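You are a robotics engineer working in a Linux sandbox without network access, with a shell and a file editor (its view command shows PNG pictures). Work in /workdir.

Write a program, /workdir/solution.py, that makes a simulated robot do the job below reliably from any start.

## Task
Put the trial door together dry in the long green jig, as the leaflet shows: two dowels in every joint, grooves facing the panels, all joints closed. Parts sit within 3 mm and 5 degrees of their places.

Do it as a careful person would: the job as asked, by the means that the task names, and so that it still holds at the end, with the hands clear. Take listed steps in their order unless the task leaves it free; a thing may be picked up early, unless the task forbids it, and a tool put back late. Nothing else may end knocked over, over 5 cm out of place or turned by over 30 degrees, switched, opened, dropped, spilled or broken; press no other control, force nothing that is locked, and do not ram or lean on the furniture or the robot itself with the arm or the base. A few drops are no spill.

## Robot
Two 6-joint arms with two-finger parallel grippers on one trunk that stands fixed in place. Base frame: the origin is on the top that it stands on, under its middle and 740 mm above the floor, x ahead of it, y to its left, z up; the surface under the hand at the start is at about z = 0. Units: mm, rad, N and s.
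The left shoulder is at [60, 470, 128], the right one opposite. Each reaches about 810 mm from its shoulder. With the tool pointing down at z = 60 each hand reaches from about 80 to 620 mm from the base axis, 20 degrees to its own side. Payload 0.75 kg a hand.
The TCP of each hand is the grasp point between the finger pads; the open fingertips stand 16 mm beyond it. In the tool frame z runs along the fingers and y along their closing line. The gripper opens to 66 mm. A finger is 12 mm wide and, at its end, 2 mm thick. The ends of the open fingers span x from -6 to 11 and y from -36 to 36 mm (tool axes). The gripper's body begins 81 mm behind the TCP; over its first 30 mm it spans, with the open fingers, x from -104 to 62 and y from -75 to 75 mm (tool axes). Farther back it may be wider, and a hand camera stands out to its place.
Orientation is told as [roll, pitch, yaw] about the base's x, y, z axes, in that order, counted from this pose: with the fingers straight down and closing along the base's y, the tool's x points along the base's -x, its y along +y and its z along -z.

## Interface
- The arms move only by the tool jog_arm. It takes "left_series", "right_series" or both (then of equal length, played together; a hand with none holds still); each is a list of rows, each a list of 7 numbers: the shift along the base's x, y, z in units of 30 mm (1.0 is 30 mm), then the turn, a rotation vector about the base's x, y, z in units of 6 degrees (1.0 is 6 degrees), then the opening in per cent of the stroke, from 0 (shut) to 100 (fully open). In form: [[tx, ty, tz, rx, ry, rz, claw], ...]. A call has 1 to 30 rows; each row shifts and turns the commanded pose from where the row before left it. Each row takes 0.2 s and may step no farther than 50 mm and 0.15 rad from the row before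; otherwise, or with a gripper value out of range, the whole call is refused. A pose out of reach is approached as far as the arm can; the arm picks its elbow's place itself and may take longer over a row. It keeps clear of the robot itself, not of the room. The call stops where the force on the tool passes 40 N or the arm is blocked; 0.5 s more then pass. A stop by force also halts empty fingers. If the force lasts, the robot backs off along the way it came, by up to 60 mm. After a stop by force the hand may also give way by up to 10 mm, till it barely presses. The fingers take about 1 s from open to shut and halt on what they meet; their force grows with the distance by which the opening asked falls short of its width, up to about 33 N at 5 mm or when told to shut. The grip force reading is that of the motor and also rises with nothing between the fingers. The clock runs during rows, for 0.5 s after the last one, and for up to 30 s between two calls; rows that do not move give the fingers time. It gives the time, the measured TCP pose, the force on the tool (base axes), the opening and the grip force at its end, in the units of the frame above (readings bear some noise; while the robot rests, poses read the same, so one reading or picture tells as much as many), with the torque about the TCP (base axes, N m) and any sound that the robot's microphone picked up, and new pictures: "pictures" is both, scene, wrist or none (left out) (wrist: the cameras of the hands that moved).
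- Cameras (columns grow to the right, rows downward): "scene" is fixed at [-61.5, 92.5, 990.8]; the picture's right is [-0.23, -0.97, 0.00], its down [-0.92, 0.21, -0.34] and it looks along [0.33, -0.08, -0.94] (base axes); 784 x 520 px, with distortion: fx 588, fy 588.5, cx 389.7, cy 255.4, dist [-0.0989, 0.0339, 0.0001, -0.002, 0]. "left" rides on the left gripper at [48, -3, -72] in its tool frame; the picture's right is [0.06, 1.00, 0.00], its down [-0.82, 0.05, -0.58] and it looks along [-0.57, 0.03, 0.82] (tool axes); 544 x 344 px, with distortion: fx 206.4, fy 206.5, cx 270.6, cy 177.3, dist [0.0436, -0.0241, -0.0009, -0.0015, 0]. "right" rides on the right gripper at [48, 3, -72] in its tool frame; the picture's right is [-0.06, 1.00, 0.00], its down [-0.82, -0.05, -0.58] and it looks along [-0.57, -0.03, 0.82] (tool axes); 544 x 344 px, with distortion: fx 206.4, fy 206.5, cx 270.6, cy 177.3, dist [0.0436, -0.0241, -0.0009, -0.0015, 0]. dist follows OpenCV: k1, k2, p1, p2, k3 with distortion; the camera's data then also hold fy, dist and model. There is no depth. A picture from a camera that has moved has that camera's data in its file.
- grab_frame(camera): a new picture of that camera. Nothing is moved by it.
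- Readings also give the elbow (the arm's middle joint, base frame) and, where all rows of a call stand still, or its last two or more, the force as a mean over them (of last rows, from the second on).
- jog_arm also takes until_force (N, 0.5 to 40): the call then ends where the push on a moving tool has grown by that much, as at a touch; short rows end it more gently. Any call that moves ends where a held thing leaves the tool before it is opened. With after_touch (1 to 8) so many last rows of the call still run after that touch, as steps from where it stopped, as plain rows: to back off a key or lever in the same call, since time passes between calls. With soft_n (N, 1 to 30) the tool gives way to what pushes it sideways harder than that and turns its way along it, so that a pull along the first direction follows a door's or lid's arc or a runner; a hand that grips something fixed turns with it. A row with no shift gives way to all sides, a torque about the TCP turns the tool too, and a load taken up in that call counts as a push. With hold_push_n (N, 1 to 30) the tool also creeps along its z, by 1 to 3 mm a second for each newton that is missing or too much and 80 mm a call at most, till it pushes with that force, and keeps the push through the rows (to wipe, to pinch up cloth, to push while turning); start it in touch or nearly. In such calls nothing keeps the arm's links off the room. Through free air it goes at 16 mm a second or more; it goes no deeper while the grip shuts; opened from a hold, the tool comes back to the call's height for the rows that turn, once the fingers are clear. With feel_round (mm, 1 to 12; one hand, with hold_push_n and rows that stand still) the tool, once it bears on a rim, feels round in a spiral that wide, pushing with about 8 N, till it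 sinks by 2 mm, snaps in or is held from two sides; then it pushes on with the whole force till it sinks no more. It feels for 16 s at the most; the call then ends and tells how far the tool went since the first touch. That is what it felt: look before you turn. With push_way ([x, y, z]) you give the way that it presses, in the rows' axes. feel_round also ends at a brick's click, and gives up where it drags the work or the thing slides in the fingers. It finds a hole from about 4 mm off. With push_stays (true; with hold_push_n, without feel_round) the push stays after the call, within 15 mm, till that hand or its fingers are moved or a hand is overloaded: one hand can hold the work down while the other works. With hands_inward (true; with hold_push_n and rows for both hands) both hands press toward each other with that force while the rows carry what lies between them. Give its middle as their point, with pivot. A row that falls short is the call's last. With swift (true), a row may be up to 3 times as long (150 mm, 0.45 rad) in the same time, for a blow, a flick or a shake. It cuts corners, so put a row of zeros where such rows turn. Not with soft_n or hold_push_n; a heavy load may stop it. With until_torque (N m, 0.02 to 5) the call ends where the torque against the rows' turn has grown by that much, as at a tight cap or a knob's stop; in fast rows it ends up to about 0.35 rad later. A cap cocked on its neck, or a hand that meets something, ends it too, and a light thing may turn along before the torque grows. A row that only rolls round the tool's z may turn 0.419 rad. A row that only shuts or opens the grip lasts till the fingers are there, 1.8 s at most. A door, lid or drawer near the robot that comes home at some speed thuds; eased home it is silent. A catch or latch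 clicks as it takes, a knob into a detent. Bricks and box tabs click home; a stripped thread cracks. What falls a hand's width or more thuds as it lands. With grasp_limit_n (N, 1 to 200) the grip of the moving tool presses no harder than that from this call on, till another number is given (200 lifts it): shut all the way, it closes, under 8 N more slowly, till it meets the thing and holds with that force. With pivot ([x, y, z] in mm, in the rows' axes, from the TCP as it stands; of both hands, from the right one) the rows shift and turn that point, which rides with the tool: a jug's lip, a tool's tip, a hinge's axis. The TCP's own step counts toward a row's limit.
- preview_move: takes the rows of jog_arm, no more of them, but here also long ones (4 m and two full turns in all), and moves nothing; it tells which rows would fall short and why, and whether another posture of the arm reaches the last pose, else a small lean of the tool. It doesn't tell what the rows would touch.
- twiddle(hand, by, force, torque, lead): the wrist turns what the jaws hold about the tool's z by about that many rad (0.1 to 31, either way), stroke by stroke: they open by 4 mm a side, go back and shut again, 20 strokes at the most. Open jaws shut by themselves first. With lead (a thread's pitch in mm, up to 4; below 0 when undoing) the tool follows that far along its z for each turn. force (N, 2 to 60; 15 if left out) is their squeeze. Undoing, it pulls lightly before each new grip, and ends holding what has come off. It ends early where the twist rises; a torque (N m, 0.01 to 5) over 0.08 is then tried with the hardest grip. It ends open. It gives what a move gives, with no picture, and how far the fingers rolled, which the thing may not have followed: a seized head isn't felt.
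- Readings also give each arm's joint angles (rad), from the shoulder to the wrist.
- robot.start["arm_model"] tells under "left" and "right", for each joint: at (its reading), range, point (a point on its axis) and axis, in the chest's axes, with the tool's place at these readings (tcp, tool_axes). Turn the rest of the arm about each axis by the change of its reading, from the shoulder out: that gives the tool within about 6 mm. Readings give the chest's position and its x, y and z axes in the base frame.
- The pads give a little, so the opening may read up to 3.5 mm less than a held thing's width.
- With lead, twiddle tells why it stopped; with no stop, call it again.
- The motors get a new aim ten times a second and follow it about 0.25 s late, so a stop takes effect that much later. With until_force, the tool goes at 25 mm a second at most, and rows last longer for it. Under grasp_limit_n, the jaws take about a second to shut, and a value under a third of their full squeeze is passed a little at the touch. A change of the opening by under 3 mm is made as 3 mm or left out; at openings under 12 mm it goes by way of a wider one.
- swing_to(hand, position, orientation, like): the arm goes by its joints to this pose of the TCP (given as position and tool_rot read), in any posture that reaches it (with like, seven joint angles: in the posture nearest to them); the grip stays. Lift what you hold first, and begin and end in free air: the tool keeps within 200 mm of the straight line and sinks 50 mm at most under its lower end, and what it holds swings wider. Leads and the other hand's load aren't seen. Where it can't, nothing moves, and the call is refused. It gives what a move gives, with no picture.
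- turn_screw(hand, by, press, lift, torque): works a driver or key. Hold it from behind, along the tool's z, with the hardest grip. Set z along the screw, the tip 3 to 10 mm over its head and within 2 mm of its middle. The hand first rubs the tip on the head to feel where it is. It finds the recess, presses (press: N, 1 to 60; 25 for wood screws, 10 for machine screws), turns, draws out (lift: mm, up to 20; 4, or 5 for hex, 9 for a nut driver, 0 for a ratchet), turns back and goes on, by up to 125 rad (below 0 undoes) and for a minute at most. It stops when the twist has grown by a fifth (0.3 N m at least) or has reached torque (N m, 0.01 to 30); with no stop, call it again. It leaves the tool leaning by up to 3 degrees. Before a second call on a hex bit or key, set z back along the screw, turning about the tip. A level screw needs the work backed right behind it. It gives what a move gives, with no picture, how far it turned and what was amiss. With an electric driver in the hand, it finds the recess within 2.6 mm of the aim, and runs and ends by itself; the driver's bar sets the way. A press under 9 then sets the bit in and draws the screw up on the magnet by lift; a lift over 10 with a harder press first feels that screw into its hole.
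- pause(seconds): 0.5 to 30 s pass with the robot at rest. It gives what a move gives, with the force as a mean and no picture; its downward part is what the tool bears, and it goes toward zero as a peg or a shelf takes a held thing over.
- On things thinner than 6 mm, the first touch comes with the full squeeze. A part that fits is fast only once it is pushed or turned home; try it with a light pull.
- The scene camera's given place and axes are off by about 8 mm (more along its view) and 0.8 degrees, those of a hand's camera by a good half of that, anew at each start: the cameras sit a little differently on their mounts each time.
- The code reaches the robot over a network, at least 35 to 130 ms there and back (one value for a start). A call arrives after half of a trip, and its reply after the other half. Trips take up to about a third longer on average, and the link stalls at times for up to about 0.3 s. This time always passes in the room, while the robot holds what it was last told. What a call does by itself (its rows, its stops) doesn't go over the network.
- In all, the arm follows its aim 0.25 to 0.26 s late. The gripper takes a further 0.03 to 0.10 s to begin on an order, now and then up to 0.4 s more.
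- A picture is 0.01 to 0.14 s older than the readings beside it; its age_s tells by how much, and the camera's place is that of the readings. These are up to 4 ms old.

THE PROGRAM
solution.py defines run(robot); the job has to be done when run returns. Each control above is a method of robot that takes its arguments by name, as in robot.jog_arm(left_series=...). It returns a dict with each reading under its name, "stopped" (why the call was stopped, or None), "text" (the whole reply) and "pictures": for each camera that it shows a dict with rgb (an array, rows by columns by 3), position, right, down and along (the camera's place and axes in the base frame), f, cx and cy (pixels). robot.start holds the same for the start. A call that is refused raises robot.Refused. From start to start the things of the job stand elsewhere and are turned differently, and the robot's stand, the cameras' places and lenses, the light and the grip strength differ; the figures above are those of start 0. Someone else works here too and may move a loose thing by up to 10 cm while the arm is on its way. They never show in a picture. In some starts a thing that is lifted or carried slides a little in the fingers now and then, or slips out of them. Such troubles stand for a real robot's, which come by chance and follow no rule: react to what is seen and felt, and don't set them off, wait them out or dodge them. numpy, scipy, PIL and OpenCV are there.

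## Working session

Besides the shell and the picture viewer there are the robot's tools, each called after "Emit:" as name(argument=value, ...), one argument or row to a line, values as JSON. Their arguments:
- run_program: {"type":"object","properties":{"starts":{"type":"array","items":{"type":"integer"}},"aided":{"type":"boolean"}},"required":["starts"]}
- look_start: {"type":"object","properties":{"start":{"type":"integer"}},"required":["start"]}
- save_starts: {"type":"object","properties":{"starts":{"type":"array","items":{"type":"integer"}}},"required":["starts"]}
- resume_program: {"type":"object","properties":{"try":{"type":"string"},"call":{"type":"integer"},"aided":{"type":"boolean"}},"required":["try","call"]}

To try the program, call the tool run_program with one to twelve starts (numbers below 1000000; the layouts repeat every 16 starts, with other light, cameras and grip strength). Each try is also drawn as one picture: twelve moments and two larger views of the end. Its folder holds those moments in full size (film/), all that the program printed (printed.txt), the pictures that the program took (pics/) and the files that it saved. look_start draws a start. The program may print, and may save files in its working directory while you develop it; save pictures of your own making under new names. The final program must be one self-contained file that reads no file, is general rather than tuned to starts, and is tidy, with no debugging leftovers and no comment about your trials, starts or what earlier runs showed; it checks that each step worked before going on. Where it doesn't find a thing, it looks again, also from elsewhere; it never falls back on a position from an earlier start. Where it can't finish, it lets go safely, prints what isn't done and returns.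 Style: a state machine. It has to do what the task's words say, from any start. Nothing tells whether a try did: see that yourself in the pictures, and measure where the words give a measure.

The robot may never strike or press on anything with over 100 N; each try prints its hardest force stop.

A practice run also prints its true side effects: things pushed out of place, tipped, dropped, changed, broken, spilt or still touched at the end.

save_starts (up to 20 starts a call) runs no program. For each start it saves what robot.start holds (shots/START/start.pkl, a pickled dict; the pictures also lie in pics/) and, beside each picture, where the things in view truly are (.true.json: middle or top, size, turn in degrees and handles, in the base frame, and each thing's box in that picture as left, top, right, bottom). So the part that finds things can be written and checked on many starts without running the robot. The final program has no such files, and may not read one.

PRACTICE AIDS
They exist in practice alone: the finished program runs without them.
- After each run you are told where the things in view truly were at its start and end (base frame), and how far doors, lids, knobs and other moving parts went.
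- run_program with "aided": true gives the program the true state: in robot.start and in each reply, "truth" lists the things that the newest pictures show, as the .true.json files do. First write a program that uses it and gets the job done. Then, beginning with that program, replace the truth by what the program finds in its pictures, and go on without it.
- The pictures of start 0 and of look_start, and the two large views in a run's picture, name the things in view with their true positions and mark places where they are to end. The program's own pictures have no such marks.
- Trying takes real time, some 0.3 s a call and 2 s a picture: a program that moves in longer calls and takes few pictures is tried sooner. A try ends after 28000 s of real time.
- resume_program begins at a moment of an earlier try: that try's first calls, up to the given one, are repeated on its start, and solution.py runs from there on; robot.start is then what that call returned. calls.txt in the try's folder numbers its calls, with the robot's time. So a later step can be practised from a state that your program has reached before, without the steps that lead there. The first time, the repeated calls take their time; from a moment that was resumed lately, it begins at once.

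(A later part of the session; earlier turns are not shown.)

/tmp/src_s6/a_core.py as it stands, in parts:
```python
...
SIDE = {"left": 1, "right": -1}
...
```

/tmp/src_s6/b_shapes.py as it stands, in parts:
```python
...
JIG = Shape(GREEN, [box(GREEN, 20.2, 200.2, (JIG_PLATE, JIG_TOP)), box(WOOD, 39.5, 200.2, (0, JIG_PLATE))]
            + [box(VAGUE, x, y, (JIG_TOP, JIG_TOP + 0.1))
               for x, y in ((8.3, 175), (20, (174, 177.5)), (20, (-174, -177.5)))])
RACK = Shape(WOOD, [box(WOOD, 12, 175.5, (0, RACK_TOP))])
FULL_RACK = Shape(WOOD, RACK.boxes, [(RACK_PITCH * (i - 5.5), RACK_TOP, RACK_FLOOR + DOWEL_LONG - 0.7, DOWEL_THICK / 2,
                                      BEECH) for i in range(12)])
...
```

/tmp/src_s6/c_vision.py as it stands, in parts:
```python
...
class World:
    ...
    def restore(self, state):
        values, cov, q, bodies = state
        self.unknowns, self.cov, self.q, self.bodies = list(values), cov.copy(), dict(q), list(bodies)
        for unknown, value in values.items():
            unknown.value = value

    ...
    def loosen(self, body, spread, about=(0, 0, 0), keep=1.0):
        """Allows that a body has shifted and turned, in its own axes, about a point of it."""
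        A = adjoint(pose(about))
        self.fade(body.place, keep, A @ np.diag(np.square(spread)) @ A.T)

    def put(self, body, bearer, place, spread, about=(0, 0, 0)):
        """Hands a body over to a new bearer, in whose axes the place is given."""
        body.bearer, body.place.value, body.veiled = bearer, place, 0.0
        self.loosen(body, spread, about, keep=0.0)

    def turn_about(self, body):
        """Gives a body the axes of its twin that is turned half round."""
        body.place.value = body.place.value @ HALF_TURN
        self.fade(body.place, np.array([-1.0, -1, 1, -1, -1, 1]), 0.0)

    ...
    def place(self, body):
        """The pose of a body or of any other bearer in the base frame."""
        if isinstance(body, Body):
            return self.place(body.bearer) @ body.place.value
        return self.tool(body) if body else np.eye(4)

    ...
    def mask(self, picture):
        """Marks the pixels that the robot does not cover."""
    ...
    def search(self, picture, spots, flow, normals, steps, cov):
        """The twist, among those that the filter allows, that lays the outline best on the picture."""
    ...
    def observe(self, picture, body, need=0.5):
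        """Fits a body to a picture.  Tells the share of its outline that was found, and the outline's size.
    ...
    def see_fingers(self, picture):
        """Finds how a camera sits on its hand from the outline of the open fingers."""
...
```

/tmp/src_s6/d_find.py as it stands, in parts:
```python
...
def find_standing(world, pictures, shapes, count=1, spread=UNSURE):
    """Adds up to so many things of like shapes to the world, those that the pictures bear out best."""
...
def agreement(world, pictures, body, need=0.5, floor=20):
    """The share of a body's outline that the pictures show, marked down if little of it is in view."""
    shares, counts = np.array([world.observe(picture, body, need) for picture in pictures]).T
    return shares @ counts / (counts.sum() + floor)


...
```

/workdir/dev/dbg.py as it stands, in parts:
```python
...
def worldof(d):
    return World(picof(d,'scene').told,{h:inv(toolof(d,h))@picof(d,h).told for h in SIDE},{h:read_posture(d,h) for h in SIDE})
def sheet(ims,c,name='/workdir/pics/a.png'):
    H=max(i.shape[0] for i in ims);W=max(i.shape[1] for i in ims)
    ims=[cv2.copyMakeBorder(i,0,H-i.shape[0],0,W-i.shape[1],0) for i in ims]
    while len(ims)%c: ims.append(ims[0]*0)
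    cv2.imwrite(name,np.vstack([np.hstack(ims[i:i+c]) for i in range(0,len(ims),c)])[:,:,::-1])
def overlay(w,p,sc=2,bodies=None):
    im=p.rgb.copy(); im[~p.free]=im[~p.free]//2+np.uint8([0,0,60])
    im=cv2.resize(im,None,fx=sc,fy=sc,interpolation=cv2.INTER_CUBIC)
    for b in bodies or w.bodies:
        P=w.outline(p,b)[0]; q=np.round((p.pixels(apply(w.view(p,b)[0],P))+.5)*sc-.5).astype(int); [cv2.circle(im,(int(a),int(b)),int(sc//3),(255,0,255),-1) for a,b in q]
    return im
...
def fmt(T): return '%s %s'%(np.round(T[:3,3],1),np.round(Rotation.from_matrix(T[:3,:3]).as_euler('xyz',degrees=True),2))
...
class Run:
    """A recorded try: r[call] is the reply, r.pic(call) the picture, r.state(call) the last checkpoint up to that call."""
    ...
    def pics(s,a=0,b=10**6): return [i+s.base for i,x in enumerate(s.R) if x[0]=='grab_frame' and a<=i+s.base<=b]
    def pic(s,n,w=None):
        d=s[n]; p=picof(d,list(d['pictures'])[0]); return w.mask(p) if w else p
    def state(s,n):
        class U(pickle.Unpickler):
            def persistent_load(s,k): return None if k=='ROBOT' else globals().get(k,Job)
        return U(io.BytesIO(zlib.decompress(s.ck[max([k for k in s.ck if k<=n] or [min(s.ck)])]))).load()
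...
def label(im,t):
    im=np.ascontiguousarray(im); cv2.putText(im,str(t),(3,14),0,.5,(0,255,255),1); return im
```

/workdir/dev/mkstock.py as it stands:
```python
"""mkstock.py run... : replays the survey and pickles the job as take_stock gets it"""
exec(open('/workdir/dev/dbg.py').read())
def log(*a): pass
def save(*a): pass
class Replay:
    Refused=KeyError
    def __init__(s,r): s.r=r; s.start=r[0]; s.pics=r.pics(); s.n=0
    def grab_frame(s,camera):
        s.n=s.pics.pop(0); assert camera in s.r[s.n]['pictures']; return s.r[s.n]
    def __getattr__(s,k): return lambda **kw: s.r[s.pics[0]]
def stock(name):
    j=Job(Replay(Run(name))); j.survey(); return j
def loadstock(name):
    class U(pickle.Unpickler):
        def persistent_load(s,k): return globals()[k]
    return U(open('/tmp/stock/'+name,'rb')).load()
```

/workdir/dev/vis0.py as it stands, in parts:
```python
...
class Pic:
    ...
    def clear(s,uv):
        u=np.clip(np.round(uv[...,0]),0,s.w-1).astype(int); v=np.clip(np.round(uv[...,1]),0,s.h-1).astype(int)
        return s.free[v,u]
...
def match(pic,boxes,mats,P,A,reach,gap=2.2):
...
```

```bash
cd /workdir && grep -a 'look \|rack' runs/029_start0/log.txt | head -16; for s in 1 2 3 4 5 6 7 8 12 13 15; do grep -a -A1 '\] jig \[' runs/029_start$s/log.txt | cut -c1-190; done; python3 - <<'E'
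exec(open('dev/dbg.py').read())
r=Run('029_start0'); j=r.state(34); w=j.world
ims=[]
for n in [k for k in r.pics(0,28) if r[k]['args']['camera']=='left'][1:7]:
    p=r.pic(n,w); ims.append(label(overlay(w,p,1),n))
sheet(ims,3)
E
```

```text
[8]   look left 0.78/514 0.77/292
[9]   look right 0.89/462 0.00/0
[11]   look left 0.55/222 0.82/139
[12]   look right 0.71/220 0.62/112
[14]   look left 0.75/230 0.60/47
[15]   look right 0.77/217 0.26/53
[17]   look left 0.95/542 0.73/258
[18]   look right 0.99/569 0.39/385
[20]   look left 0.67/572 0.77/169
[21]   look right 0.77/581 0.58/193
[23]   look left 0.82/309 0.86/341
[24]   look right 0.75/304 0.63/311
[26]   look left 0.90/260 0.00/0
[27]   look right 0.89/221 0.00/0
[27] rack [0.43 0.49 0.57 0.6  0.5 ]
[34]   look [0.64 0.   0.94]
[32] jig [320.3  49.   -0.6] [ 0.01  0.14 -0.58] [array([ 1.74,  0.48, -0.36, -3.39, -1.37, -1.22]), array([ 1.01,  1.01, -0.88, -3.76,  1.53, -1.7 ])]
[32] [ 24.  351.   42.3] [-100.     0.3    0. ] [ 0.02 -0.19  0.  ]
[32] jig [318.8  -6.9   0.1] [-0.04  0.04 -0.71] [array([ 0.39,  0.24, -0.59,  0.94, -0.78,  1.38]), array([ 3.72,  5.68, -5.88, -2.82,  2.92,  6.17])]
[32] [ 24.  351.   42.3] [-100.1    0.1   -0.2] [-0.04 -0.07 -0.02]
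[32] jig [316.8   2.7  -0.3] [-0.09  0.15  0.76] [array([-0.68,  0.4 , -0.23, -0.61,  3.18, -3.57]), array([ 1.72,  0.62, -0.59, -3.  , -0.25, -3.87])]
[32] [ 24.  351.   42.3] [-99.9   0.1  -0.2] [ 0.03 -0.17  0.05]
[31] jig [327.2  -2.1  -0.7] [-0.03 -0.08  0.16] [array([-1.46,  0.12, -0.43,  3.69, -1.01, -3.63]), array([-0.01, -0.03,  0.06, -1.18, -1.39,  3.32])]
[31] [ 24.  351.   42.3] [-99.9   0.1  -0. ] [0.02 0.04 0.01]
[31] jig [319.2  53.3  -0. ] [0.01 0.14 0.31] [array([ 0.33,  0.33, -0.53, -2.28,  1.65, -2.57]), array([ 1.07, -0.27,  0.61, -0.82, -2.49,  2.14])]
[31] [ 24.  351.   42.3] [-100.    0.   -0.] [ 0.01 -0.18  0.05]
[31] jig [318.5  48.9  -0.4] [-0.08  0.05 -0.09] [array([-0.81,  0.05, -0.05,  1.95,  0.66, -3.58]), array([-0.71,  0.01, -0.05,  0.9 ,  1.45,  0.05])]
[31] [ 24.  351.   42.3] [-99.9   0.1  -0.1] [ 0.05 -0.08  0.04]
[32] jig [319.   99.5  -0. ] [-0.11 -0.08 -0.05] [array([-1.02, -0.41,  0.43,  2.32,  0.22, -3.44]), array([-1.48, -0.11, -0.51,  2.6 ,  2.74,  4.77])]
[32] [ 24.  351.   42.3] [-99.8   0.2  -0.4] [ 0.07  0.02 -0.01]
[32] jig [325.9  50.1   0.1] [-0.06  0.07 -0.1 ] [array([ 1.25,  0.6 , -0.63, -3.51, -1.01, -2.62]), array([ 0.45,  0.11, -0.48, -1.88, -0.81, -1.58])]
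[32] [ 24.  351.   42.3] [-99.8   0.3  -0.2] [ 0.01 -0.1   0.02]
[31] jig [324.2  49.7  -0. ] [-0.03 -0.01  0.01] [array([-0.46,  0.09, -0.37,  0.76, -0.33,  1.16]), array([-0.92, -0.3 ,  0.41,  2.19, -0.97,  3.01])]
[31] [ 24.  351.   42.3] [-99.9   0.2   0. ] [ 0.02 -0.08  0.06]
[32] jig [331.7  -0.8  -0.7] [-0.04  0.05 -0.06] [array([ 0.37,  0.13,  0.12, -0.72, -3.62, -1.53]), array([-0.29, -0.15,  0.2 ,  0.78, -3.41, -0.91])]
[32] [ 24.  351.   42.3] [-99.9   0.    0.2] [ 0.   -0.1   0.03]
[31] jig [323.   -3.3  -0.2] [-0.03  0.02 -0.75] [array([ 1.34,  0.36, -0.35, -1.42, -2.42,  0.59]), array([-0.09,  0.02,  0.16, -1.45,  0.48,  1.34])]
[31] [ 24.  351.   42.3] [-99.9   0.2   0.3] [-0.01 -0.06  0.03]
```

View /workdir/pics/a.png

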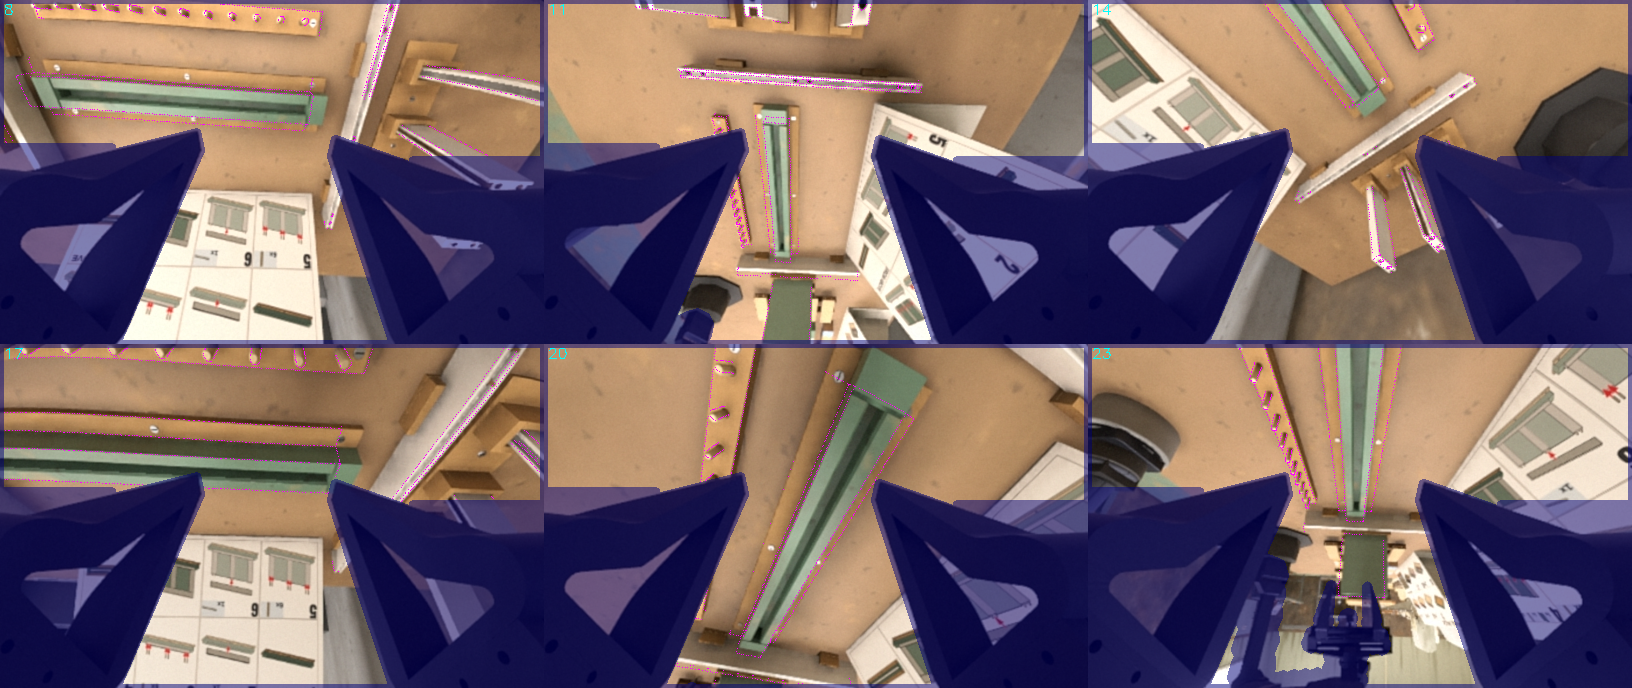

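```bash
cd /workdir && for s in 0 1 2 3 4 5 6 7 8 12 13 15; do echo -n "$s "; grep -a -m1 'fit \[ 79' runs/029_start$s/log.txt | cut -c30-100 | tr '\n' ' ';  grep -a -m1 'fit \[ 24' runs/029_start$s/log.txt | cut -c30-100; done; grep -a 'look right' runs/029_start2/log.txt; python3 - <<'E'
exec(open('dev/dbg.py').read())
ims=[]
for s in (0,2,7,13):
    r=Run('029_start%d'%s); j=r.state(34); w=j.world
    n=[k for k in r.pics(0,28) if r[k]['args']['camera']=='scene'][0]
    p=r.pic(n,w); ims.append(label(overlay(w,p,1),s))
sheet(ims,2)
E
```

```text
0 ] [332.7 -63.8   0.1] [-0.01 -0.01 -0.06] 90 233.  -55.   -0.5] [ 0.01 -0.   -0.21] 81
1 ] [314.9  49.4   0.1] [ -0.01  -0.   179.82] 87 215.   49.7  -0.1] [ 0.   -0.   -0.13] 81
2 ] [326.  -14.3   0. ] [ 0.   -0.    0.82] 90 225.1 -15.4   0.2] [ 0.   -0.    0.68] 63
3 ] [322.  -10.7   0.1] [0.01 0.02 0.51] 93 222.5 -11.3  -0.3] [ 0.   -0.    0.33] 80
4 ] [337.  -14.6   0. ] [  0.01   0.02 179.53] 88 236.9 -12.8  -0. ] [ 0.    0.   -0.46] 69
5 ] [309.9  41.5   0.1] [  0.    -0.02 179.65] 87 210.2  42.4  -0.1] [ 0.   -0.   -0.33] 77
6 ] [324.9  75.   -0.1] [-0.02  0.01  0.73] 91 225.4  74.7  -0.1] [-0.   -0.    0.87] 78
7 ] [318.9 100.9   0.2] [-0.01  0.03  0.32] 90 219.6  90.   -0. ] [0.   0.   0.39] 77
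8 ] [329.7  58.1   0. ] [ -0.    -0.   179.73] 90 229.8  58.4   0.1] [-0.   -0.   -0.28] 63
12 ] [327.7  40.8   0. ] [-0.01 -0.02  0.42] 88 227.5  40.6   0.1] [ 0.   -0.    0.56] 78
13 ] [325.7   7.8  -0.1] [-0.01  0.01  0.12] 91 225.9   8.5  -0.3] [-0.   -0.    0.11] 77
15 ] [314.5  11.5   0.1] [ -0.    -0.01 179.59] 89 214.4  11.7   0.1] [ 0.   -0.   -0.26] 80
[10]   look right 0.78/523 0.00/0
[13]   look right 0.44/219 0.34/124
[16]   look right 0.56/233 0.00/57
[19]   look right 0.16/500 0.03/235
[22]   look right 0.60/582 0.05/178
[25]   look right 0.90/304 0.46/315
[28]   look right 0.33/304 0.00/0
```

View /workdir/pics/a.png

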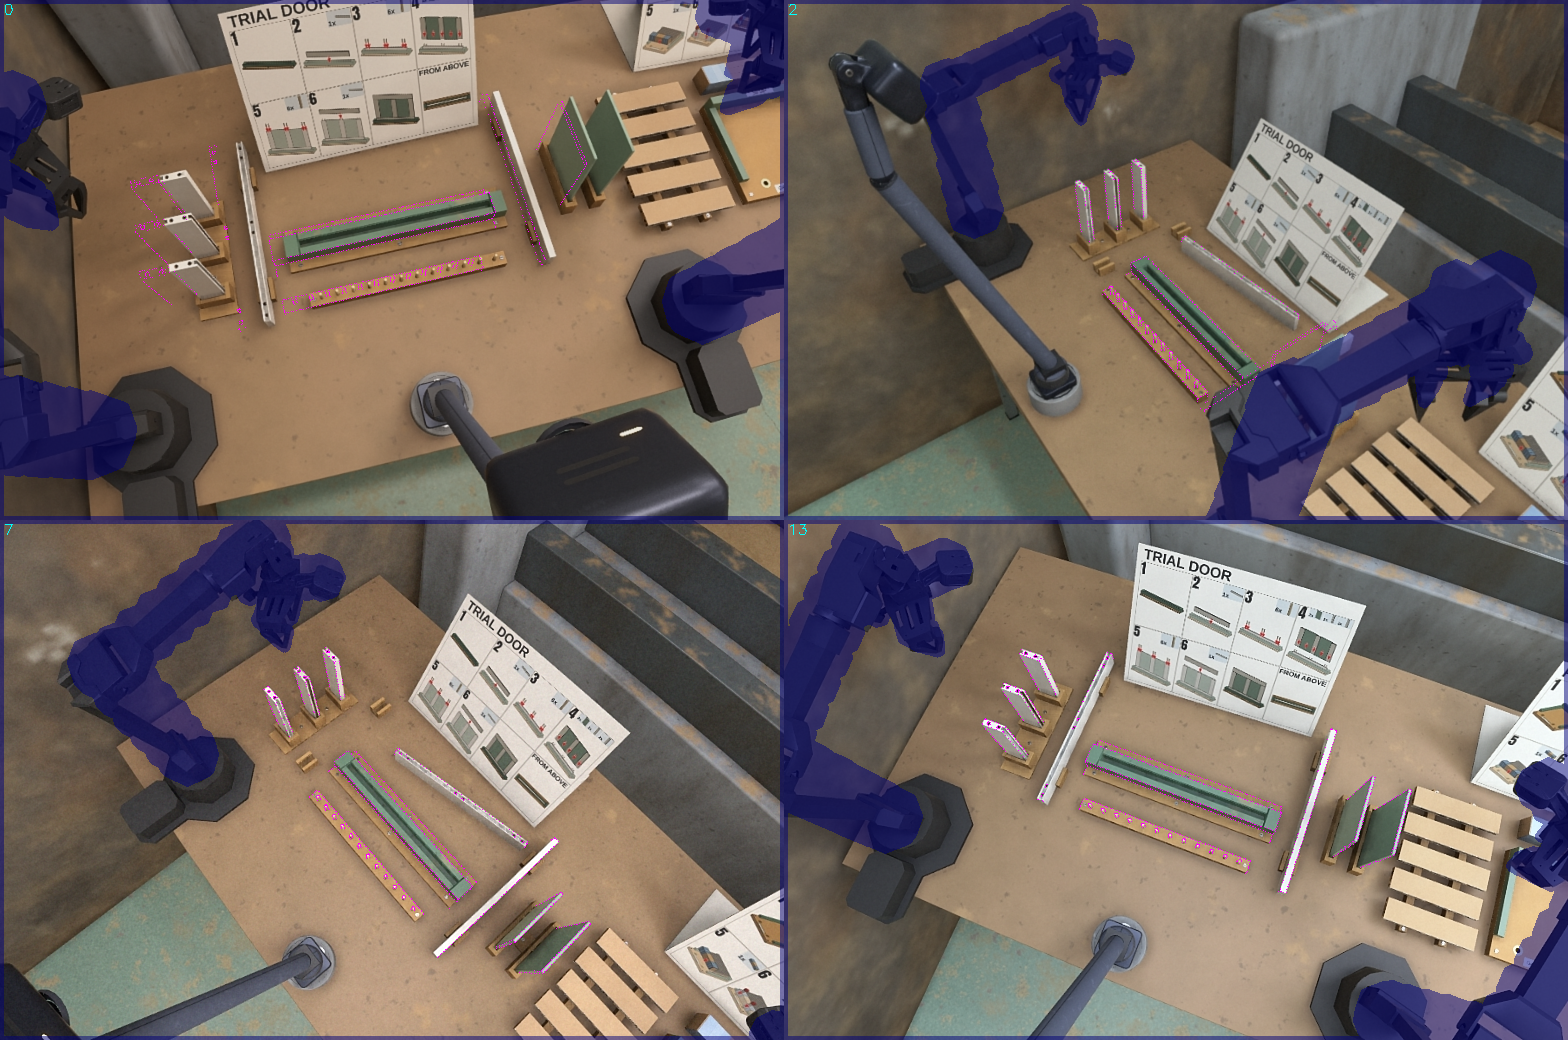

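```bash
cd /workdir
cat dev/t_survey.py dev/t_stock.py dev/dumpstock.py dev/par dev/ed.py; ls runs | tr '\n' ' '; du -sh runs; df -h /workdir | tail -1
```

```text
"""t_survey.py run... : replays the recorded calls through the survey"""
exec(open('/workdir/dev/dbg.py').read())
quiet=len(sys.argv)>2
def log(*a):
    if not quiet: print(*a)
def save(*a): pass
class Replay:
    def __init__(s,r): s.r=r; s.start=r[0]; s.pics=r.pics(); s.n=0
    def grab_frame(s,camera):
        s.n=s.pics.pop(0); assert camera in s.r[s.n]['pictures']; return s.r[s.n]
    def __getattr__(s,k): return lambda **kw: s.r[s.pics[0]]
for name in sys.argv[1:]:
    t0=time.time(); j=Job(Replay(Run(name)))
    while j.state!='choose': j.state=getattr(j,j.state)()
    w=j.world; J=inv(w.place(j.jig)); names={v:k for k,v in globals().items() if isinstance(v,Shape)}
    print(name,'%.0fs'%(time.time()-t0),' '.join('%s%s'%(names[b.shape][:3],np.round((J@w.place(b))[:2,3]).astype(int)) for b in w.bodies[1:] if b.shape is not DOWEL))
exec(open('/workdir/dev/mkstock.py').read())
OUT=[]
def log(*a): OUT.append('%d'%a[3])
for name in sys.argv[1:]:
    w,jig,pics,ex=loadstock(name); r=Run(name); sc=r.pic(r.pics()[0],w); t=time.time(); ex=[r.pic(n,w) for n in r.pics()[17:19]]
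    w.fade(w.scene,1.0,np.diag(np.square([3,3,3,.003,.003,.003])))
    f=[w.observe(sc,b)[0] for b in w.bodies]
    J=inv(w.place(jig)); s=name[:3]+name[9:]+' %.1f %.1f'%tuple(f)
    for shape,n,pp in (([UPPER_RAIL,LOWER_RAIL],2,pics),([ANY_UPRIGHT],3,pics),([PANEL],2,pics)):
        OUT.clear(); B=find_standing(w,pp+[sc],shape,n)
        s+=' | '+' '.join('(%d %d %d %d)'%(*(J@w.place(b))[:3,3],(np.arctan2(*w.place(b)[1::-1,0])/DEG+45)%180-45) for b in B)+' '+','.join(OUT[:n+1])
    print(s,'%.0fs'%(time.time()-t))
exec(open('/workdir/dev/mkstock.py').read())
import os,copy
class P(pickle.Pickler):
    def persistent_id(s,o):
        if isinstance(o,Shape) or (isinstance(o,type) and o.__module__=='__main__'): return next(k for k,v in globals().items() if v is o)
os.makedirs('/tmp/stock',exist_ok=True)
for name in sys.argv[1:]:
    j=stock(name); extra=[j.rig.picture('left') for _ in range(2)]
    P(open('/tmp/stock/'+name,'wb')).dump((j.world,j.jig,j.pictures,extra))
#!/bin/bash
# par script : runs it over all stock files on two cores
export OMP_NUM_THREADS=1 OPENBLAS_NUM_THREADS=1
python3 $1 $(ls /tmp/stock | awk 'NR%2') > /tmp/o1 2>&1 & python3 $1 $(ls /tmp/stock | awk 'NR%2==0') > /tmp/o2 2>&1; wait; cat /tmp/o1 /tmp/o2
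def sub(f,a,b):
    f='/workdir/src/'+f; s=open(f).read(); assert s.count(a)==1,(f,a,s.count(a)); open(f,'w').write(s.replace(a,b))
def between(f,a,b,new):
    """replace from the start of a up to the start of b"""
    f='/workdir/src/'+f; s=open(f).read(); assert s.count(a)==1,(f,a,s.count(a)); i=s.index(a); j=s.index(b,i+1) if b else len(s); open(f,'w').write(s[:i]+new+s[j:])
002_start0 003_start0 004_start0 005_start0 005_start9 006_start0 006_start6 006_start9 007_start0 007_start1 007_start10 007_start11 007_start14 007_start2 007_start3 007_start4 007_start5 007_start6 007_start7 007_start8 008_start0 009_start0 010_start0 011_start0 012_start0 013_start0 014_start0 015_start0 015_start1 015_start7 016_start0 016_start1 016_start2 016_start7 017_start7 018_start7 019_start0 019_start1 019_start2 019_start3 019_start4 019_start5 019_start6 019_start7 020_start2 021_start2 022_start2 023_start2 024_start2 024_start3 025_start2 025_start3 026_start2 026_start6 027_start0 027_start1 027_start10 027_start11 027_start14 027_start2 027_start3 027_start4 027_start5 027_start6 027_start8 027_start9 028_start0 028_start1 028_start10 028_start11 028_start2 028_start3 028_start4 028_start5 028_start6 028_start7 028_start8 028_start9 029_start0 029_start1 029_start12 029_start13 029_start15 029_start2 029_start3 029_start4 029_start5 029_start6 029_start7 029_start8 030_start1 030_start3 031_start1 031_start12 031_start15 031_start3 031_start4 031_start6 032_start1 032_start12 032_start15 032_start3 032_start4 032_start6 4.9G	runs
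/dev/vda        252G  7.5G   74G  10% /
```

```bash
cd /workdir && cat > dev/t_cal.py <<'E'
exec(open('/workdir/dev/dbg.py').read())
def log(*a): pass
for name in sys.argv[1:]:
    t0=time.time(); r=Run(name); w=worldof(r[0]); ns=r.pics()[:17]
    w.cov[:6,:6]*=2.25
    P=[r.pic(n,w) for n in ns]; scene=P[0]
    jig,rack=(find_standing(w,[scene],[s],spread=(10,30,1.5,.002,.002,.05))[0] for s in (JIG,RACK)); rack.shape=FULL_RACK
    for b in (jig,rack):
        if w.place(b)[0,0]<0: w.turn_about(b)
        w.loosen(b,(1,8,.5,.001,.001,.003))
    out=name[:3]+name[9:]
    for h in SIDE:
        pics=[p for p in P[3:] if p.hand==h]
        f=w.see_fingers(pics[0]); [w.mask(p) for p in pics]
        before=w.state(); res=[]
        for k in range(8):
            order=w.random.permutation(len(pics))
            for i in order:
                for b in (jig,rack): w.observe(pics[i],b)
            sc=np.mean([agreement(w,pics,b,need=np.inf) for b in (jig,rack)])
            res.append((sc,w.state(),order[0])); w.restore(before)
        w.restore(max(res,key=lambda x:x[0])[1])
        out+=' | %.2f '%f+' '.join('%d:%d'%(x[2],x[0]*100) for x in sorted(res,key=lambda x:-x[0]))
    print(out,'|',np.round(w.place(jig)[:2,3]),np.round((inv(w.place(jig))@w.place(rack))[1,3],1),'%.0fs'%(time.time()-t0),flush=True)
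E
cat > dev/par2 <<'E'
#!/bin/bash
# par2 script args... : splits the args over two cores
export OMP_NUM_THREADS=1 OPENBLAS_NUM_THREADS=1
s=$1; shift
python3 $s $(printf '%s\n' "$@" | awk 'NR%2') > /tmp/o1 2>&1 & python3 $s $(printf '%s\n' "$@" | awk 'NR%2==0') > /tmp/o2 2>&1; wait; cat /tmp/o1 /tmp/o2
E
chmod +x dev/par2; ALL="$(ls runs | grep ^029) 028_start9 028_start10 028_start11 027_start14"; time dev/par2 dev/t_cal.py $ALL
```

```text
0290 | 1.00 2:84 3:84 3:84 3:84 5:79 5:79 5:78 5:77 | 1.00 1:80 0:80 1:80 3:80 0:80 4:80 2:80 5:62 | [327.   2.] 0.1 41s
02912 | 1.00 3:82 3:82 1:82 2:82 1:82 4:82 4:82 6:82 | 0.93 2:79 2:78 1:78 4:78 0:78 1:78 4:78 1:78 | [325.  50.] 0.2 39s
02915 | 0.90 1:84 1:84 1:84 6:84 4:84 6:83 0:83 1:83 | 0.90 1:78 2:77 3:77 1:77 0:77 0:77 6:64 6:59 | [323.  -3.] 0.2 39s
0293 | 0.96 4:85 1:85 4:85 5:85 5:85 6:85 4:85 3:85 | 1.00 5:80 6:80 5:80 4:80 3:80 5:80 4:80 2:80 | [317.   2.] -0.2 40s
0295 | 1.00 6:84 4:84 5:84 2:84 0:84 2:84 4:84 0:76 | 0.99 6:83 0:82 0:82 6:82 5:82 2:82 3:82 1:82 | [317.  54.] 0.2 38s
0297 | 1.00 4:83 0:83 1:83 5:83 5:83 3:83 4:83 6:83 | 0.97 0:77 3:77 4:77 2:77 5:77 6:65 6:64 6:63 | [318.  99.] -0.0 39s
0289 | 1.00 6:84 3:83 4:83 3:83 4:83 0:83 1:83 5:83 | 1.00 4:80 2:80 0:80 6:80 4:80 2:80 2:80 0:80 | [328.  -3.] 0.1 39s
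02811 | 0.97 4:84 4:84 1:84 2:83 4:83 1:83 0:83 0:83 | 0.94 6:81 6:81 6:81 5:81 6:81 0:81 2:81 6:81 | [319.  53.] -0.7 39s
0291 | 1.00 2:87 6:87 5:87 2:87 0:87 3:87 3:87 1:87 | 0.99 5:83 5:83 6:82 3:82 0:82 4:82 2:82 3:82 | [318.  48.] 0.1 39s
02913 | 0.97 3:85 3:85 3:85 3:85 3:85 0:85 5:84 5:84 | 0.96 0:76 0:76 0:76 2:76 1:76 1:76 6:76 5:70 | [330.  -0.] 0.0 38s
0292 | 1.00 4:84 5:84 3:84 1:83 3:83 2:83 2:83 1:83 | 1.00 0:78 6:78 1:78 3:78 3:78 5:78 4:78 5:77 | [319.  -6.] -0.1 34s
0294 | 0.99 6:70 3:63 3:63 4:63 4:62 3:62 5:58 5:56 | 0.99 6:82 1:81 5:78 5:78 5:78 4:77 4:77 1:75 | [323.  14.] 0.2 43s
0296 | 0.96 2:84 1:84 0:84 4:80 4:79 3:79 6:75 6:73 | 0.99 4:80 1:80 4:80 5:80 3:80 5:80 5:80 6:80 | [319.  50.] 0.1 42s
0298 | 1.00 0:85 5:85 5:85 4:85 2:85 4:85 6:80 6:66 | 1.00 4:78 0:77 2:77 5:77 1:77 2:77 1:77 3:77 | [327.  52.] 0.3 38s
02810 | 0.96 0:87 0:86 1:86 5:86 5:86 1:86 5:86 3:80 | 0.93 6:77 6:77 0:77 1:76 6:76 3:76 6:76 2:76 | [319.   1.] 0.1 37s
02714 | 0.96 2:73 2:71 0:70 3:69 0:69 5:69 5:69 1:60 | 0.99 2:66 3:64 3:64 0:63 2:63 6:58 6:58 0:54 | [337.  17.] 2.5 41s
real	5m14.126s
user	10m18.522s
sys	0m3.792s
```

```bash
cd /workdir && python3 - <<'E'
exec(open('/workdir/dev/dbg.py').read())
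def log(*a): 
    if a[3]>45: print(*a)
ims=[]
for name in ('029_start4','027_start14'):
    t0=time.time(); r=Run(name); w=worldof(r[0]); ns=r.pics()[:17]
    w.cov[:6,:6]*=2.25
    P=[r.pic(n,w) for n in ns]; scene=P[0]
    jig,rack=(find_standing(w,[scene],[s],spread=(10,30,1.5,.002,.002,.05))[0] for s in (JIG,RACK)); rack.shape=FULL_RACK
    print(fmt(w.place(jig)),fmt(w.place(rack)),np.sqrt(np.diag(w.cov)[jig.place.rows]))
    ims.append(overlay(w,scene,1))
    for b in (jig,rack):
        if w.place(b)[0,0]<0: w.turn_about(b)
        w.loosen(b,(1,8,.5,.001,.001,.003))
    p=P[3]; w.see_fingers(p); w.mask(p); print([w.observe(p,b) for b in (jig,rack)]); ims.append(overlay(w,p,1.44))
sheet(ims,2)
E
```

```text
   fit [ 79.  400.4  36.1] [322.9 103.9   0.1] [ 0.02 -0.03  2.17] 89
   fit [ 79.  400.4  36.1] [ 339. -157.    0.] [  0.01   0.01 179.49] 82
   fit [ 79.  400.4  36.1] [ 338.5 -176.4    0. ] [  0.     0.01 179.83] 71
   fit [ 79.  400.4  36.1] [ 319.9 -216.7    0. ] [  0.01  -0.01 177.14] 60
   fit [ 79.  400.4  36.1] [ 321.4 -212.7    0. ] [  0.01  -0.01 176.74] 59
   fit [ 79.  400.4  36.1] [ 340.  -200.6    0. ] [  0.     0.01 179.34] 59
   fit [ 79.  400.4  36.1] [ 378. -272.    0.] [ 0.    0.   13.74] 53
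   fit [ 79.  400.4  36.1] [ 361.1 -241.2   -0. ] [ 0.01 -0.03  3.31] 51
   fit [ 79.  400.4  36.1] [ 306. -263.    0.] [  0.     0.   164.56] 51
   fit [ 79.  400.4  36.1] [ 362.8 -244.2    0. ] [ 0.01 -0.03  2.92] 49
   fit [ 24. 351.  20.] [226.3  67.9  -0.1] [-0.    0.    1.85] 71
   fit [ 24. 351.  20.] [ 231. -122.    0.] [0.   0.   3.26] 50
   fit [ 24. 351.  20.] [201. 268.   0.] [0.   0.   8.49] 47
[322.8  99.1   0.1] [ 0.02 -0.03  1.73] [226.4  67.8  -0.1] [-0.    0.    1.85] [1.85 5.2  0.37 0.   0.   0.01]
[(np.float64(0.7638888888888888), 504), (np.float64(0.5602836879432624), 423)]
   fit [ 79.  400.4  36.1] [328.7 -48.2   0.1] [-0.01  0.   -0.1 ] 92
   fit [ 79.  400.4  36.1] [328.7 206.3   0.1] [  0.01  -0.   179.53] 69
   fit [ 79.  400.4  36.1] [329.1 208.6   0.1] [  0.01   0.   179.74] 68
   fit [ 79.  400.4  36.1] [329.6 207.5   0.1] [  -0.     -0.   -179.88] 62
   fit [ 24. 351.  20.] [229.2 -37.4  -0.1] [  0.     0.   179.36] 77
   fit [ 24. 351.  20.] [ 225. -227.    0.] [  0.     0.   178.25] 62
[328.5 -38.2   0.1] [-0.01  0.   -0.35] [229.2 -37.   -0.1] [  0.    0.  179.4] [1.8  5.25 0.37 0.   0.   0.01]
[(np.float64(0.821256038647343), 414), (0.0, 0)]
```

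View /workdir/pics/a.png

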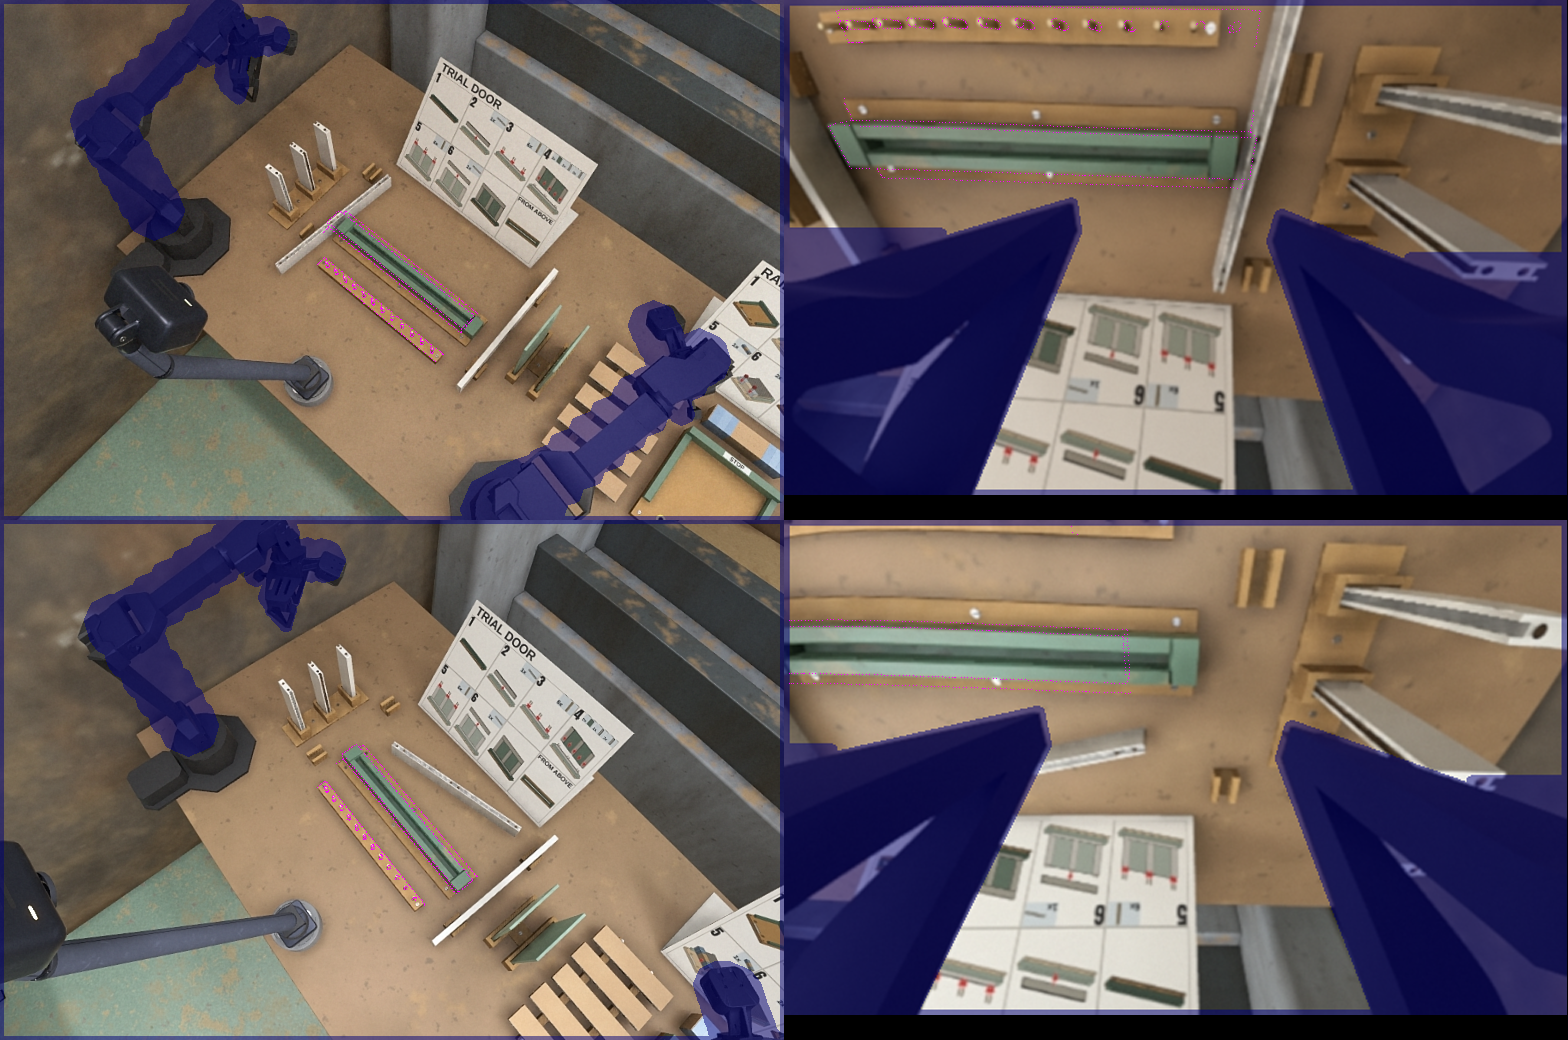

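```bash
cd /workdir && cat > dev/t_cal.py <<'E'
exec(open('/workdir/dev/dbg.py').read())
S=[]
def log(*a): S.append(a[3])
for name in sys.argv[1:]:
    t0=time.time(); r=Run(name); w=worldof(r[0]); ns=r.pics()[:17]
    w.cov[:6,:6]*=1e-6
    P=[r.pic(n,w) for n in ns]; scene=P[0]; out=name[:3]+name[9:]; B=[]
    for s in (JIG,RACK):
        S.clear(); B+=find_standing(w,[scene],[s],spread=(10,30,3,.003,.003,.05)); out+=' %s'%S[:2]
    jig,rack=B; rack.shape=FULL_RACK
    for b in (jig,rack):
        if w.place(b)[0,0]<0: w.turn_about(b)
    out+='%s %.0f'%(np.round(w.place(jig)[:2,3]),(inv(w.place(jig))@w.place(rack))[1,3])
    w.put(rack,jig,inv(w.place(jig))@w.place(rack),(2,10,2,.003,.003,.01))
    w.put(jig,None,w.place(jig),(18,18,2,.003,.003,.02))
    for h in SIDE:
        pics=[p for p in P[3:] if p.hand==h]
        f=w.see_fingers(pics[0]); [w.mask(p) for p in pics]
        before=w.state(); res=[]
        for k in range(7):
            order=np.roll(np.arange(7),-k)
            for i in order:
                for b in (jig,rack): w.observe(pics[i],b)
            sc=np.mean([agreement(w,pics,b,need=np.inf) for b in (jig,rack)])
            res.append((sc,w.state(),order[0])); w.restore(before)
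        w.restore(max(res,key=lambda x:x[0])[1])
        out+=' | '+' '.join('%d'%(x[0]*100) for x in res)
    print(out,'|',np.round(w.place(jig)[:2,3]),np.round((inv(w.place(jig))@w.place(rack))[1,3],1),'%.0fs'%(time.time()-t0),flush=True)
E
ALL="$(ls runs | grep ^029) 028_start9 028_start10 028_start11 027_start14"; time dev/par2 dev/t_cal.py $ALL
```

```text
0290 [90, 14] [80, 54][334. -10.] 0 | 84 84 84 84 84 85 84 | 80 80 80 80 80 62 80 | [324.   2.] 0.2 35s
02912 [87, 16] [78, 35][329.  37.] 0 | 83 83 83 83 83 83 83 | 78 79 78 78 78 73 78 | [324.  49.] 0.1 34s
02915 [90, 17] [77, 53][311.  16.] 1 | 83 83 84 84 84 84 84 | 78 78 77 78 77 77 59 | [325.  -2.] 0.1 35s
0293 [92, 12] [80, 66][316.  -3.] 0 | 84 85 85 85 85 85 85 | 80 80 80 80 80 80 80 | [314.   3.] -0.2 34s
0295 [88, 14] [77, 53][303.  39.] 1 | 81 84 84 84 84 84 75 | 83 82 82 82 83 82 83 | [320.  53.] 0.1 34s
0297 [91, 24] [78, 37][310.  91.] 1 | 83 82 66 83 83 83 71 | 77 77 77 77 77 76 77 | [315.  94.] 0.2 35s
0289 [88, 16] [78, 31][331.   6.] 0 | 83 84 83 83 83 83 79 | 80 81 81 81 80 80 79 | [327.  -5.] -0.0 32s
02811 [93, 21] [80, 28][317.  54.] 3 | 83 83 84 83 84 83 83 | 81 81 81 81 82 81 81 | [317.  53.] -0.2 34s
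0291 [88, 9] [82, 56][312.  55.] 0 | 87 88 87 87 87 87 80 | 82 82 82 82 82 83 82 | [317.  48.] 0.1 35s
02913 [91, 21] [75, 50][323.  -2.] 2 | 84 84 85 85 84 84 84 | 77 76 77 77 76 70 76 | [334.  -1.] 0.1 34s
0292 [90, 80] [65, 44][324. -16.] 0 | 84 83 83 84 84 83 84 | 78 78 78 78 78 78 78 | [315.  -6.] 0.0 30s
0294 [88, 53] [72, 31][341. -27.] 1 | 80 80 80 74 79 71 80 | 82 83 82 82 82 70 69 | [325.  -6.] 0.0 34s
0296 [87, 68] [75, 34][321.  56.] -5 | 83 84 84 84 84 84 84 | 80 80 80 80 80 80 80 | [317.  48.] 0.1 35s
0298 [87, 16] [62, 48][327.  62.] 1 | 85 85 85 85 85 85 82 | 77 77 77 77 78 77 77 | [324.  51.] 0.3 35s
02810 [93, 17] [80, 29][324.  15.] 1 | 86 86 86 86 86 86 85 | 77 77 77 77 77 77 77 | [316.   1.] 0.2 34s
02714 [91, 9] [75, 26][326.  47.] -1 | 84 84 85 85 85 84 84 | 76 76 76 76 76 76 76 | [324.  54.] 0.1 34s
real	4m32.971s
user	8m56.942s
sys	0m3.296s
```

```bash
cd /workdir && cat > /tmp/low.py <<'E'
import re,sys,glob
import numpy as np
pat=sys.argv[2]
for f in sorted(glob.glob('/workdir/runs/%s_start*/log.txt'%sys.argv[1])):
    name=None; row=''
    for l in open(f,errors='ignore'):
        m=re.match(r'\[(\d+)\] CHECKPOINT (\w+) (.*) t=',l)
        if m and m[2]=='lower':
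            if row: print(row)
            name=m[3]; row='%s:%s %s|'%(f.split('start')[1].split('/')[0],m[1],''.join(w[0] for w in name.split())) if re.search(pat,name) else ''
        if not row: continue
        v=re.findall(r'\[([-\d. ]+)\]',l.split(' ',1)[1]) if ' ' in l else []
        if '  lower' in l:
            a=np.array(v[0].split(),float); row+=(' (%.1f %.1f)'%tuple(a[:2]) if 'lower [' in l else '')+' %.1f'%a[2]
        if '  press ' in l: row+=' p%.1f'%float(v[0].split()[2])
        if '  pushed ' in l: row+=' u%.1f'%float(v[0].split()[2])
        if '  seen ' in l: row+=' S%.1f'%float(v[0].split()[2])
        if 'RESULT' in l and 'dowel' not in l: row+=' R%.1f'%float(v[0].split()[2])
        if m and m[2]=='choose': print(row[:170]); row=''
    if row: print(row[:170])
E
cp /tmp/low.py dev/low.py; python3 dev/low.py 029 'dowel'
```

```text
1:95 dutls| (-0.0 0.6) 12.5 12.5 p12.8 p10.2 p9.4 p5.4 p1.1 p1.1
1:141 dutls| (-0.7 0.2) 11.9 11.8 p10.8 p9.5 p5.5 p1.1 p0.9
1:180 dutm| (0.3 0.2) 12.6 11.8 p10.1 p5.6 p0.5
1:225 dutm| (0.2 1.2) 11.7 7.4 p10.6 p9.9 p0.9 p0.6
1:277 dutrs| (0.1 0.5) 12.8 11.9 p9.6 p3.0 p0.3
1:350 dutrs| (0.1 0.7) 12.6 10.4 p7.7 p2.3 p0.4
1:736 ditls| (0.8 -1.1) 17.2 12.9 p0.9 p0.6
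1:782 ditls| (1.2 -0.7) 17.2 12.2 p1.4 p1.1 p0.9
1:829 ditm| (0.6 -0.3) 18.7 18.0 p16.2 p14.5 p13.2 p1.5 p0.1
1:876 ditm| (-0.4 -0.8) 17.5 15.4 p4.2 p-7.6 p-0.8
1:934 ditrs| (0.3 0.3) 18.3 17.7 p15.1 p13.6 p12.5 p11.5 p0.6
1:975 ditrs| (0.9 1.3) 18.1 17.4 p7.5 p-9.4 p0.2
12:85 dutls| (0.8 -0.8) 12.7 12.1 p9.8 p5.7 p1.6 p1.7
12:123 dutls| (-0.5 0.3) 13.0 12.9 p12.9 p11.6 p9.0 p3.2 p1.1 p1.0
12:171 dutm| (0.4 0.4) 12.0 10.5 p10.2 p6.0 p0.7
12:208 dutm| (1.3 0.7) 12.3 11.6 p9.9 p9.3 p2.9 p0.4
12:246 dutrs| (0.7 0.2) 12.3 12.4 p6.8 p1.6 p1.3 p1.4
12:287 dutrs| (0.3 0.3) 13.2 11.9 p6.9 p1.4 p1.5
13:75 dutls| (0.7 -0.2) 12.9 10.9 p11.7 p9.5 p8.1 p3.5 p1.5 p1.5
13:115 dutls| (0.1 -0.3) 12.7 12.7 p11.3 p8.4 p4.0 p1.7 p1.6
13:183 dutm| (0.6 -0.6) 12.6 12.6 p9.4 p1.5 p1.1 p1.2
13:234 dutm| (-1.4 1.6) 13.3 10.2 p11.3 p11.3 p11.2 p11.1 p11.1 p10.9 p10.9 p11.0 p10.9 p11.1 p10.9 p10.9 p10.7 p10.9 p10.7 p10.7 p10.9 p10.8 p10.4 p10.2 p10.4 p10.5
15:78 dutls| (0.7 -0.2) 12.8 12.8 p12.8 p9.3 p3.0 p1.4 p1.5
15:127 dutls| (-0.1 -0.6) 13.6 13.4 13.3 13.1 p13.4 p10.8 p5.7 p1.1 p1.4
15:173 dutm| (-0.6 0.6) 12.2 12.3 p10.4 p1.6 p1.2
15:214 dutm| (-0.0 0.1) 11.4 11.1 p11.2 p1.5 p1.0 p1.0
15:251 dutrs| (0.4 0.4) 12.5 12.3 p12.3 p5.6 p1.4 p0.8 p0.9
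15:289 dutrs| (-0.4 0.5) 12.6 12.4 p11.6 p5.8 p3.2 p1.4 p1.0 p1.0
2:89 dutls| (0.4 0.2) 11.7 9.5 p12.0 p11.2 p11.2 p11.2 p11.0 p11.1 p11.1 p11.3 p10.9 p10.8 p10.9 p10.9 p11.1 p11.1 p11.0 p11.0 p11.1 p10.8 p10.8 p10.9 p10.8 p10.8 p10.7 p
3:85 dutls| (0.6 0.5) 12.6 12.6 p11.7 p8.8 p3.5 p0.5
3:125 dutls| (0.5 0.1) 13.4 12.2 p10.0 p6.1 p0.9 p0.7
3:164 dutm| (-0.4 1.0) 14.6 12.1 p10.7 p9.8 p9.6 p9.5 p9.5 p0.5
3:207 dutm| (-0.1 -0.8) 12.9 11.8 p9.1 p2.5 p0.2
3:242 dutrs| (0.0 -0.4) 12.1 11.5 p10.5 p9.4 p4.5 p1.1 p1.0
3:281 dutrs| (0.2 -0.2) 12.6 11.8 p9.5 p3.2 p1.1 p1.1
4:76 dutls| (-0.1 -0.2) 12.8 12.9 p13.3 p10.3 p9.6 p4.2 p2.0 p1.9
4:124 dutls| (-0.1 -0.7) 12.4 12.4 p11.1 p8.6 p3.2 p1.6 p1.4
4:174 dutm| (0.3 -0.2) 12.8 12.8 p10.8 p5.8 p1.0 p1.1
4:226 dutm| (-0.1 0.2) 13.1 12.3 p9.7 p1.5 p1.1 p1.3
4:270 dutrs| (0.2 0.2) 12.6 11.8 p10.3 p8.0 p2.5 p1.8 p1.3 p1.4
4:311 dutrs| (-0.6 -0.2) 12.3 12.4 p8.8 p4.6 p3.0 p1.4 p1.3
5:85 dutls| (0.3 -1.1) 13.6 12.5 p10.8 p6.9 p1.0 p0.9
5:124 dutls| (-0.1 -0.7) 12.1 12.0 p9.3 p4.8 p0.7
5:166 dutm| (-0.3 0.3) 12.0 11.9 p9.5 p4.1 p0.5
5:203 dutm| (0.2 -0.3) 12.9 11.8 p9.0 p1.8 p0.5
5:237 dutrs| (0.1 0.7) 13.7 12.4 p9.8 p2.8 p1.1 p1.1
5:277 dutrs| (-0.4 0.2) 12.3 12.2 p10.2 p2.8 p1.1 p1.1
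6:81 dutls| (0.5 -0.9) 13.2 12.2 p12.1 p9.2 p6.7 p1.9 p1.6
6:123 dutls| (0.3 -0.1) 12.7 12.7 p11.4 p5.1 p1.4 p1.0 p0.9
6:172 dutm| (-0.5 -0.4) 12.9 11.9 p11.3 p9.4 p5.1 p1.4 p1.2
6:212 dutm| (-0.2 -0.3) 12.8 12.2 p10.2 p5.5 p1.1 p1.0
6:255 dutrs| (0.5 0.4) 12.5 12.3 p10.9 p7.6 p1.6 p1.4
6:299 dutrs| (1.1 0.0) 13.4 12.2 p10.1 p4.4 p1.4 p1.2
6:886 ditls| (0.4 -0.3) 17.4 13.2 p0.6
6:930 ditls| (1.2 -0.8) 18.1 14.2 p0.9 p0.0
6:972 ditm| (0.7 -1.3) 19.2 18.3 15.5 p14.6 p13.6 p13.1 p12.5 p9.8 p8.0 p0.2
6:1040 ditm| (0.2 -1.1) 18.8 18.3 16.0 p15.0 p14.1 p13.2 p12.7 p11.6 p0.8 p0.5
6:1095 ditrs| (1.0 1.1) 19.2 18.9 16.5 p16.4 p15.2 p14.1 p13.1 p11.5 p0.8 p0.2
6:1143 ditrs| (0.2 0.5) 18.8 17.5 p6.7 p-10.9 p1.7 p-13.0 p2.4 p-15.3
7:86 dutls| (-0.1 -0.5) 13.3 13.3 13.0 p10.5 p4.6 p1.6 p1.5
7:125 dutls| (-0.6 0.7) 12.2 12.0 p12.4 p9.6 p9.1 p4.9 p1.1 p1.0
7:171 dutm| (0.2 -0.3) 14.2 12.3 p11.7 p5.2 p1.1 p0.8
7:218 dutm| (0.3 0.6) 12.2 8.7 p-3.6 p-5.3 p-3.6
8:82 dutls| (0.3 -0.9) 12.5 12.5 p10.7 p6.1 p1.5 p1.4
8:125 dutls| (0.5 -0.8) 13.4 11.7 p7.9 p2.5 p1.2 p1.1
8:166 dutm| (0.0 -1.0) 12.5 12.3 p11.1 p8.9 p2.4 p1.0 p0.9
8:232 dutm| (0.4 -0.5) 11.0 4.2 p-9.9 p-9.0 p-8.2
```

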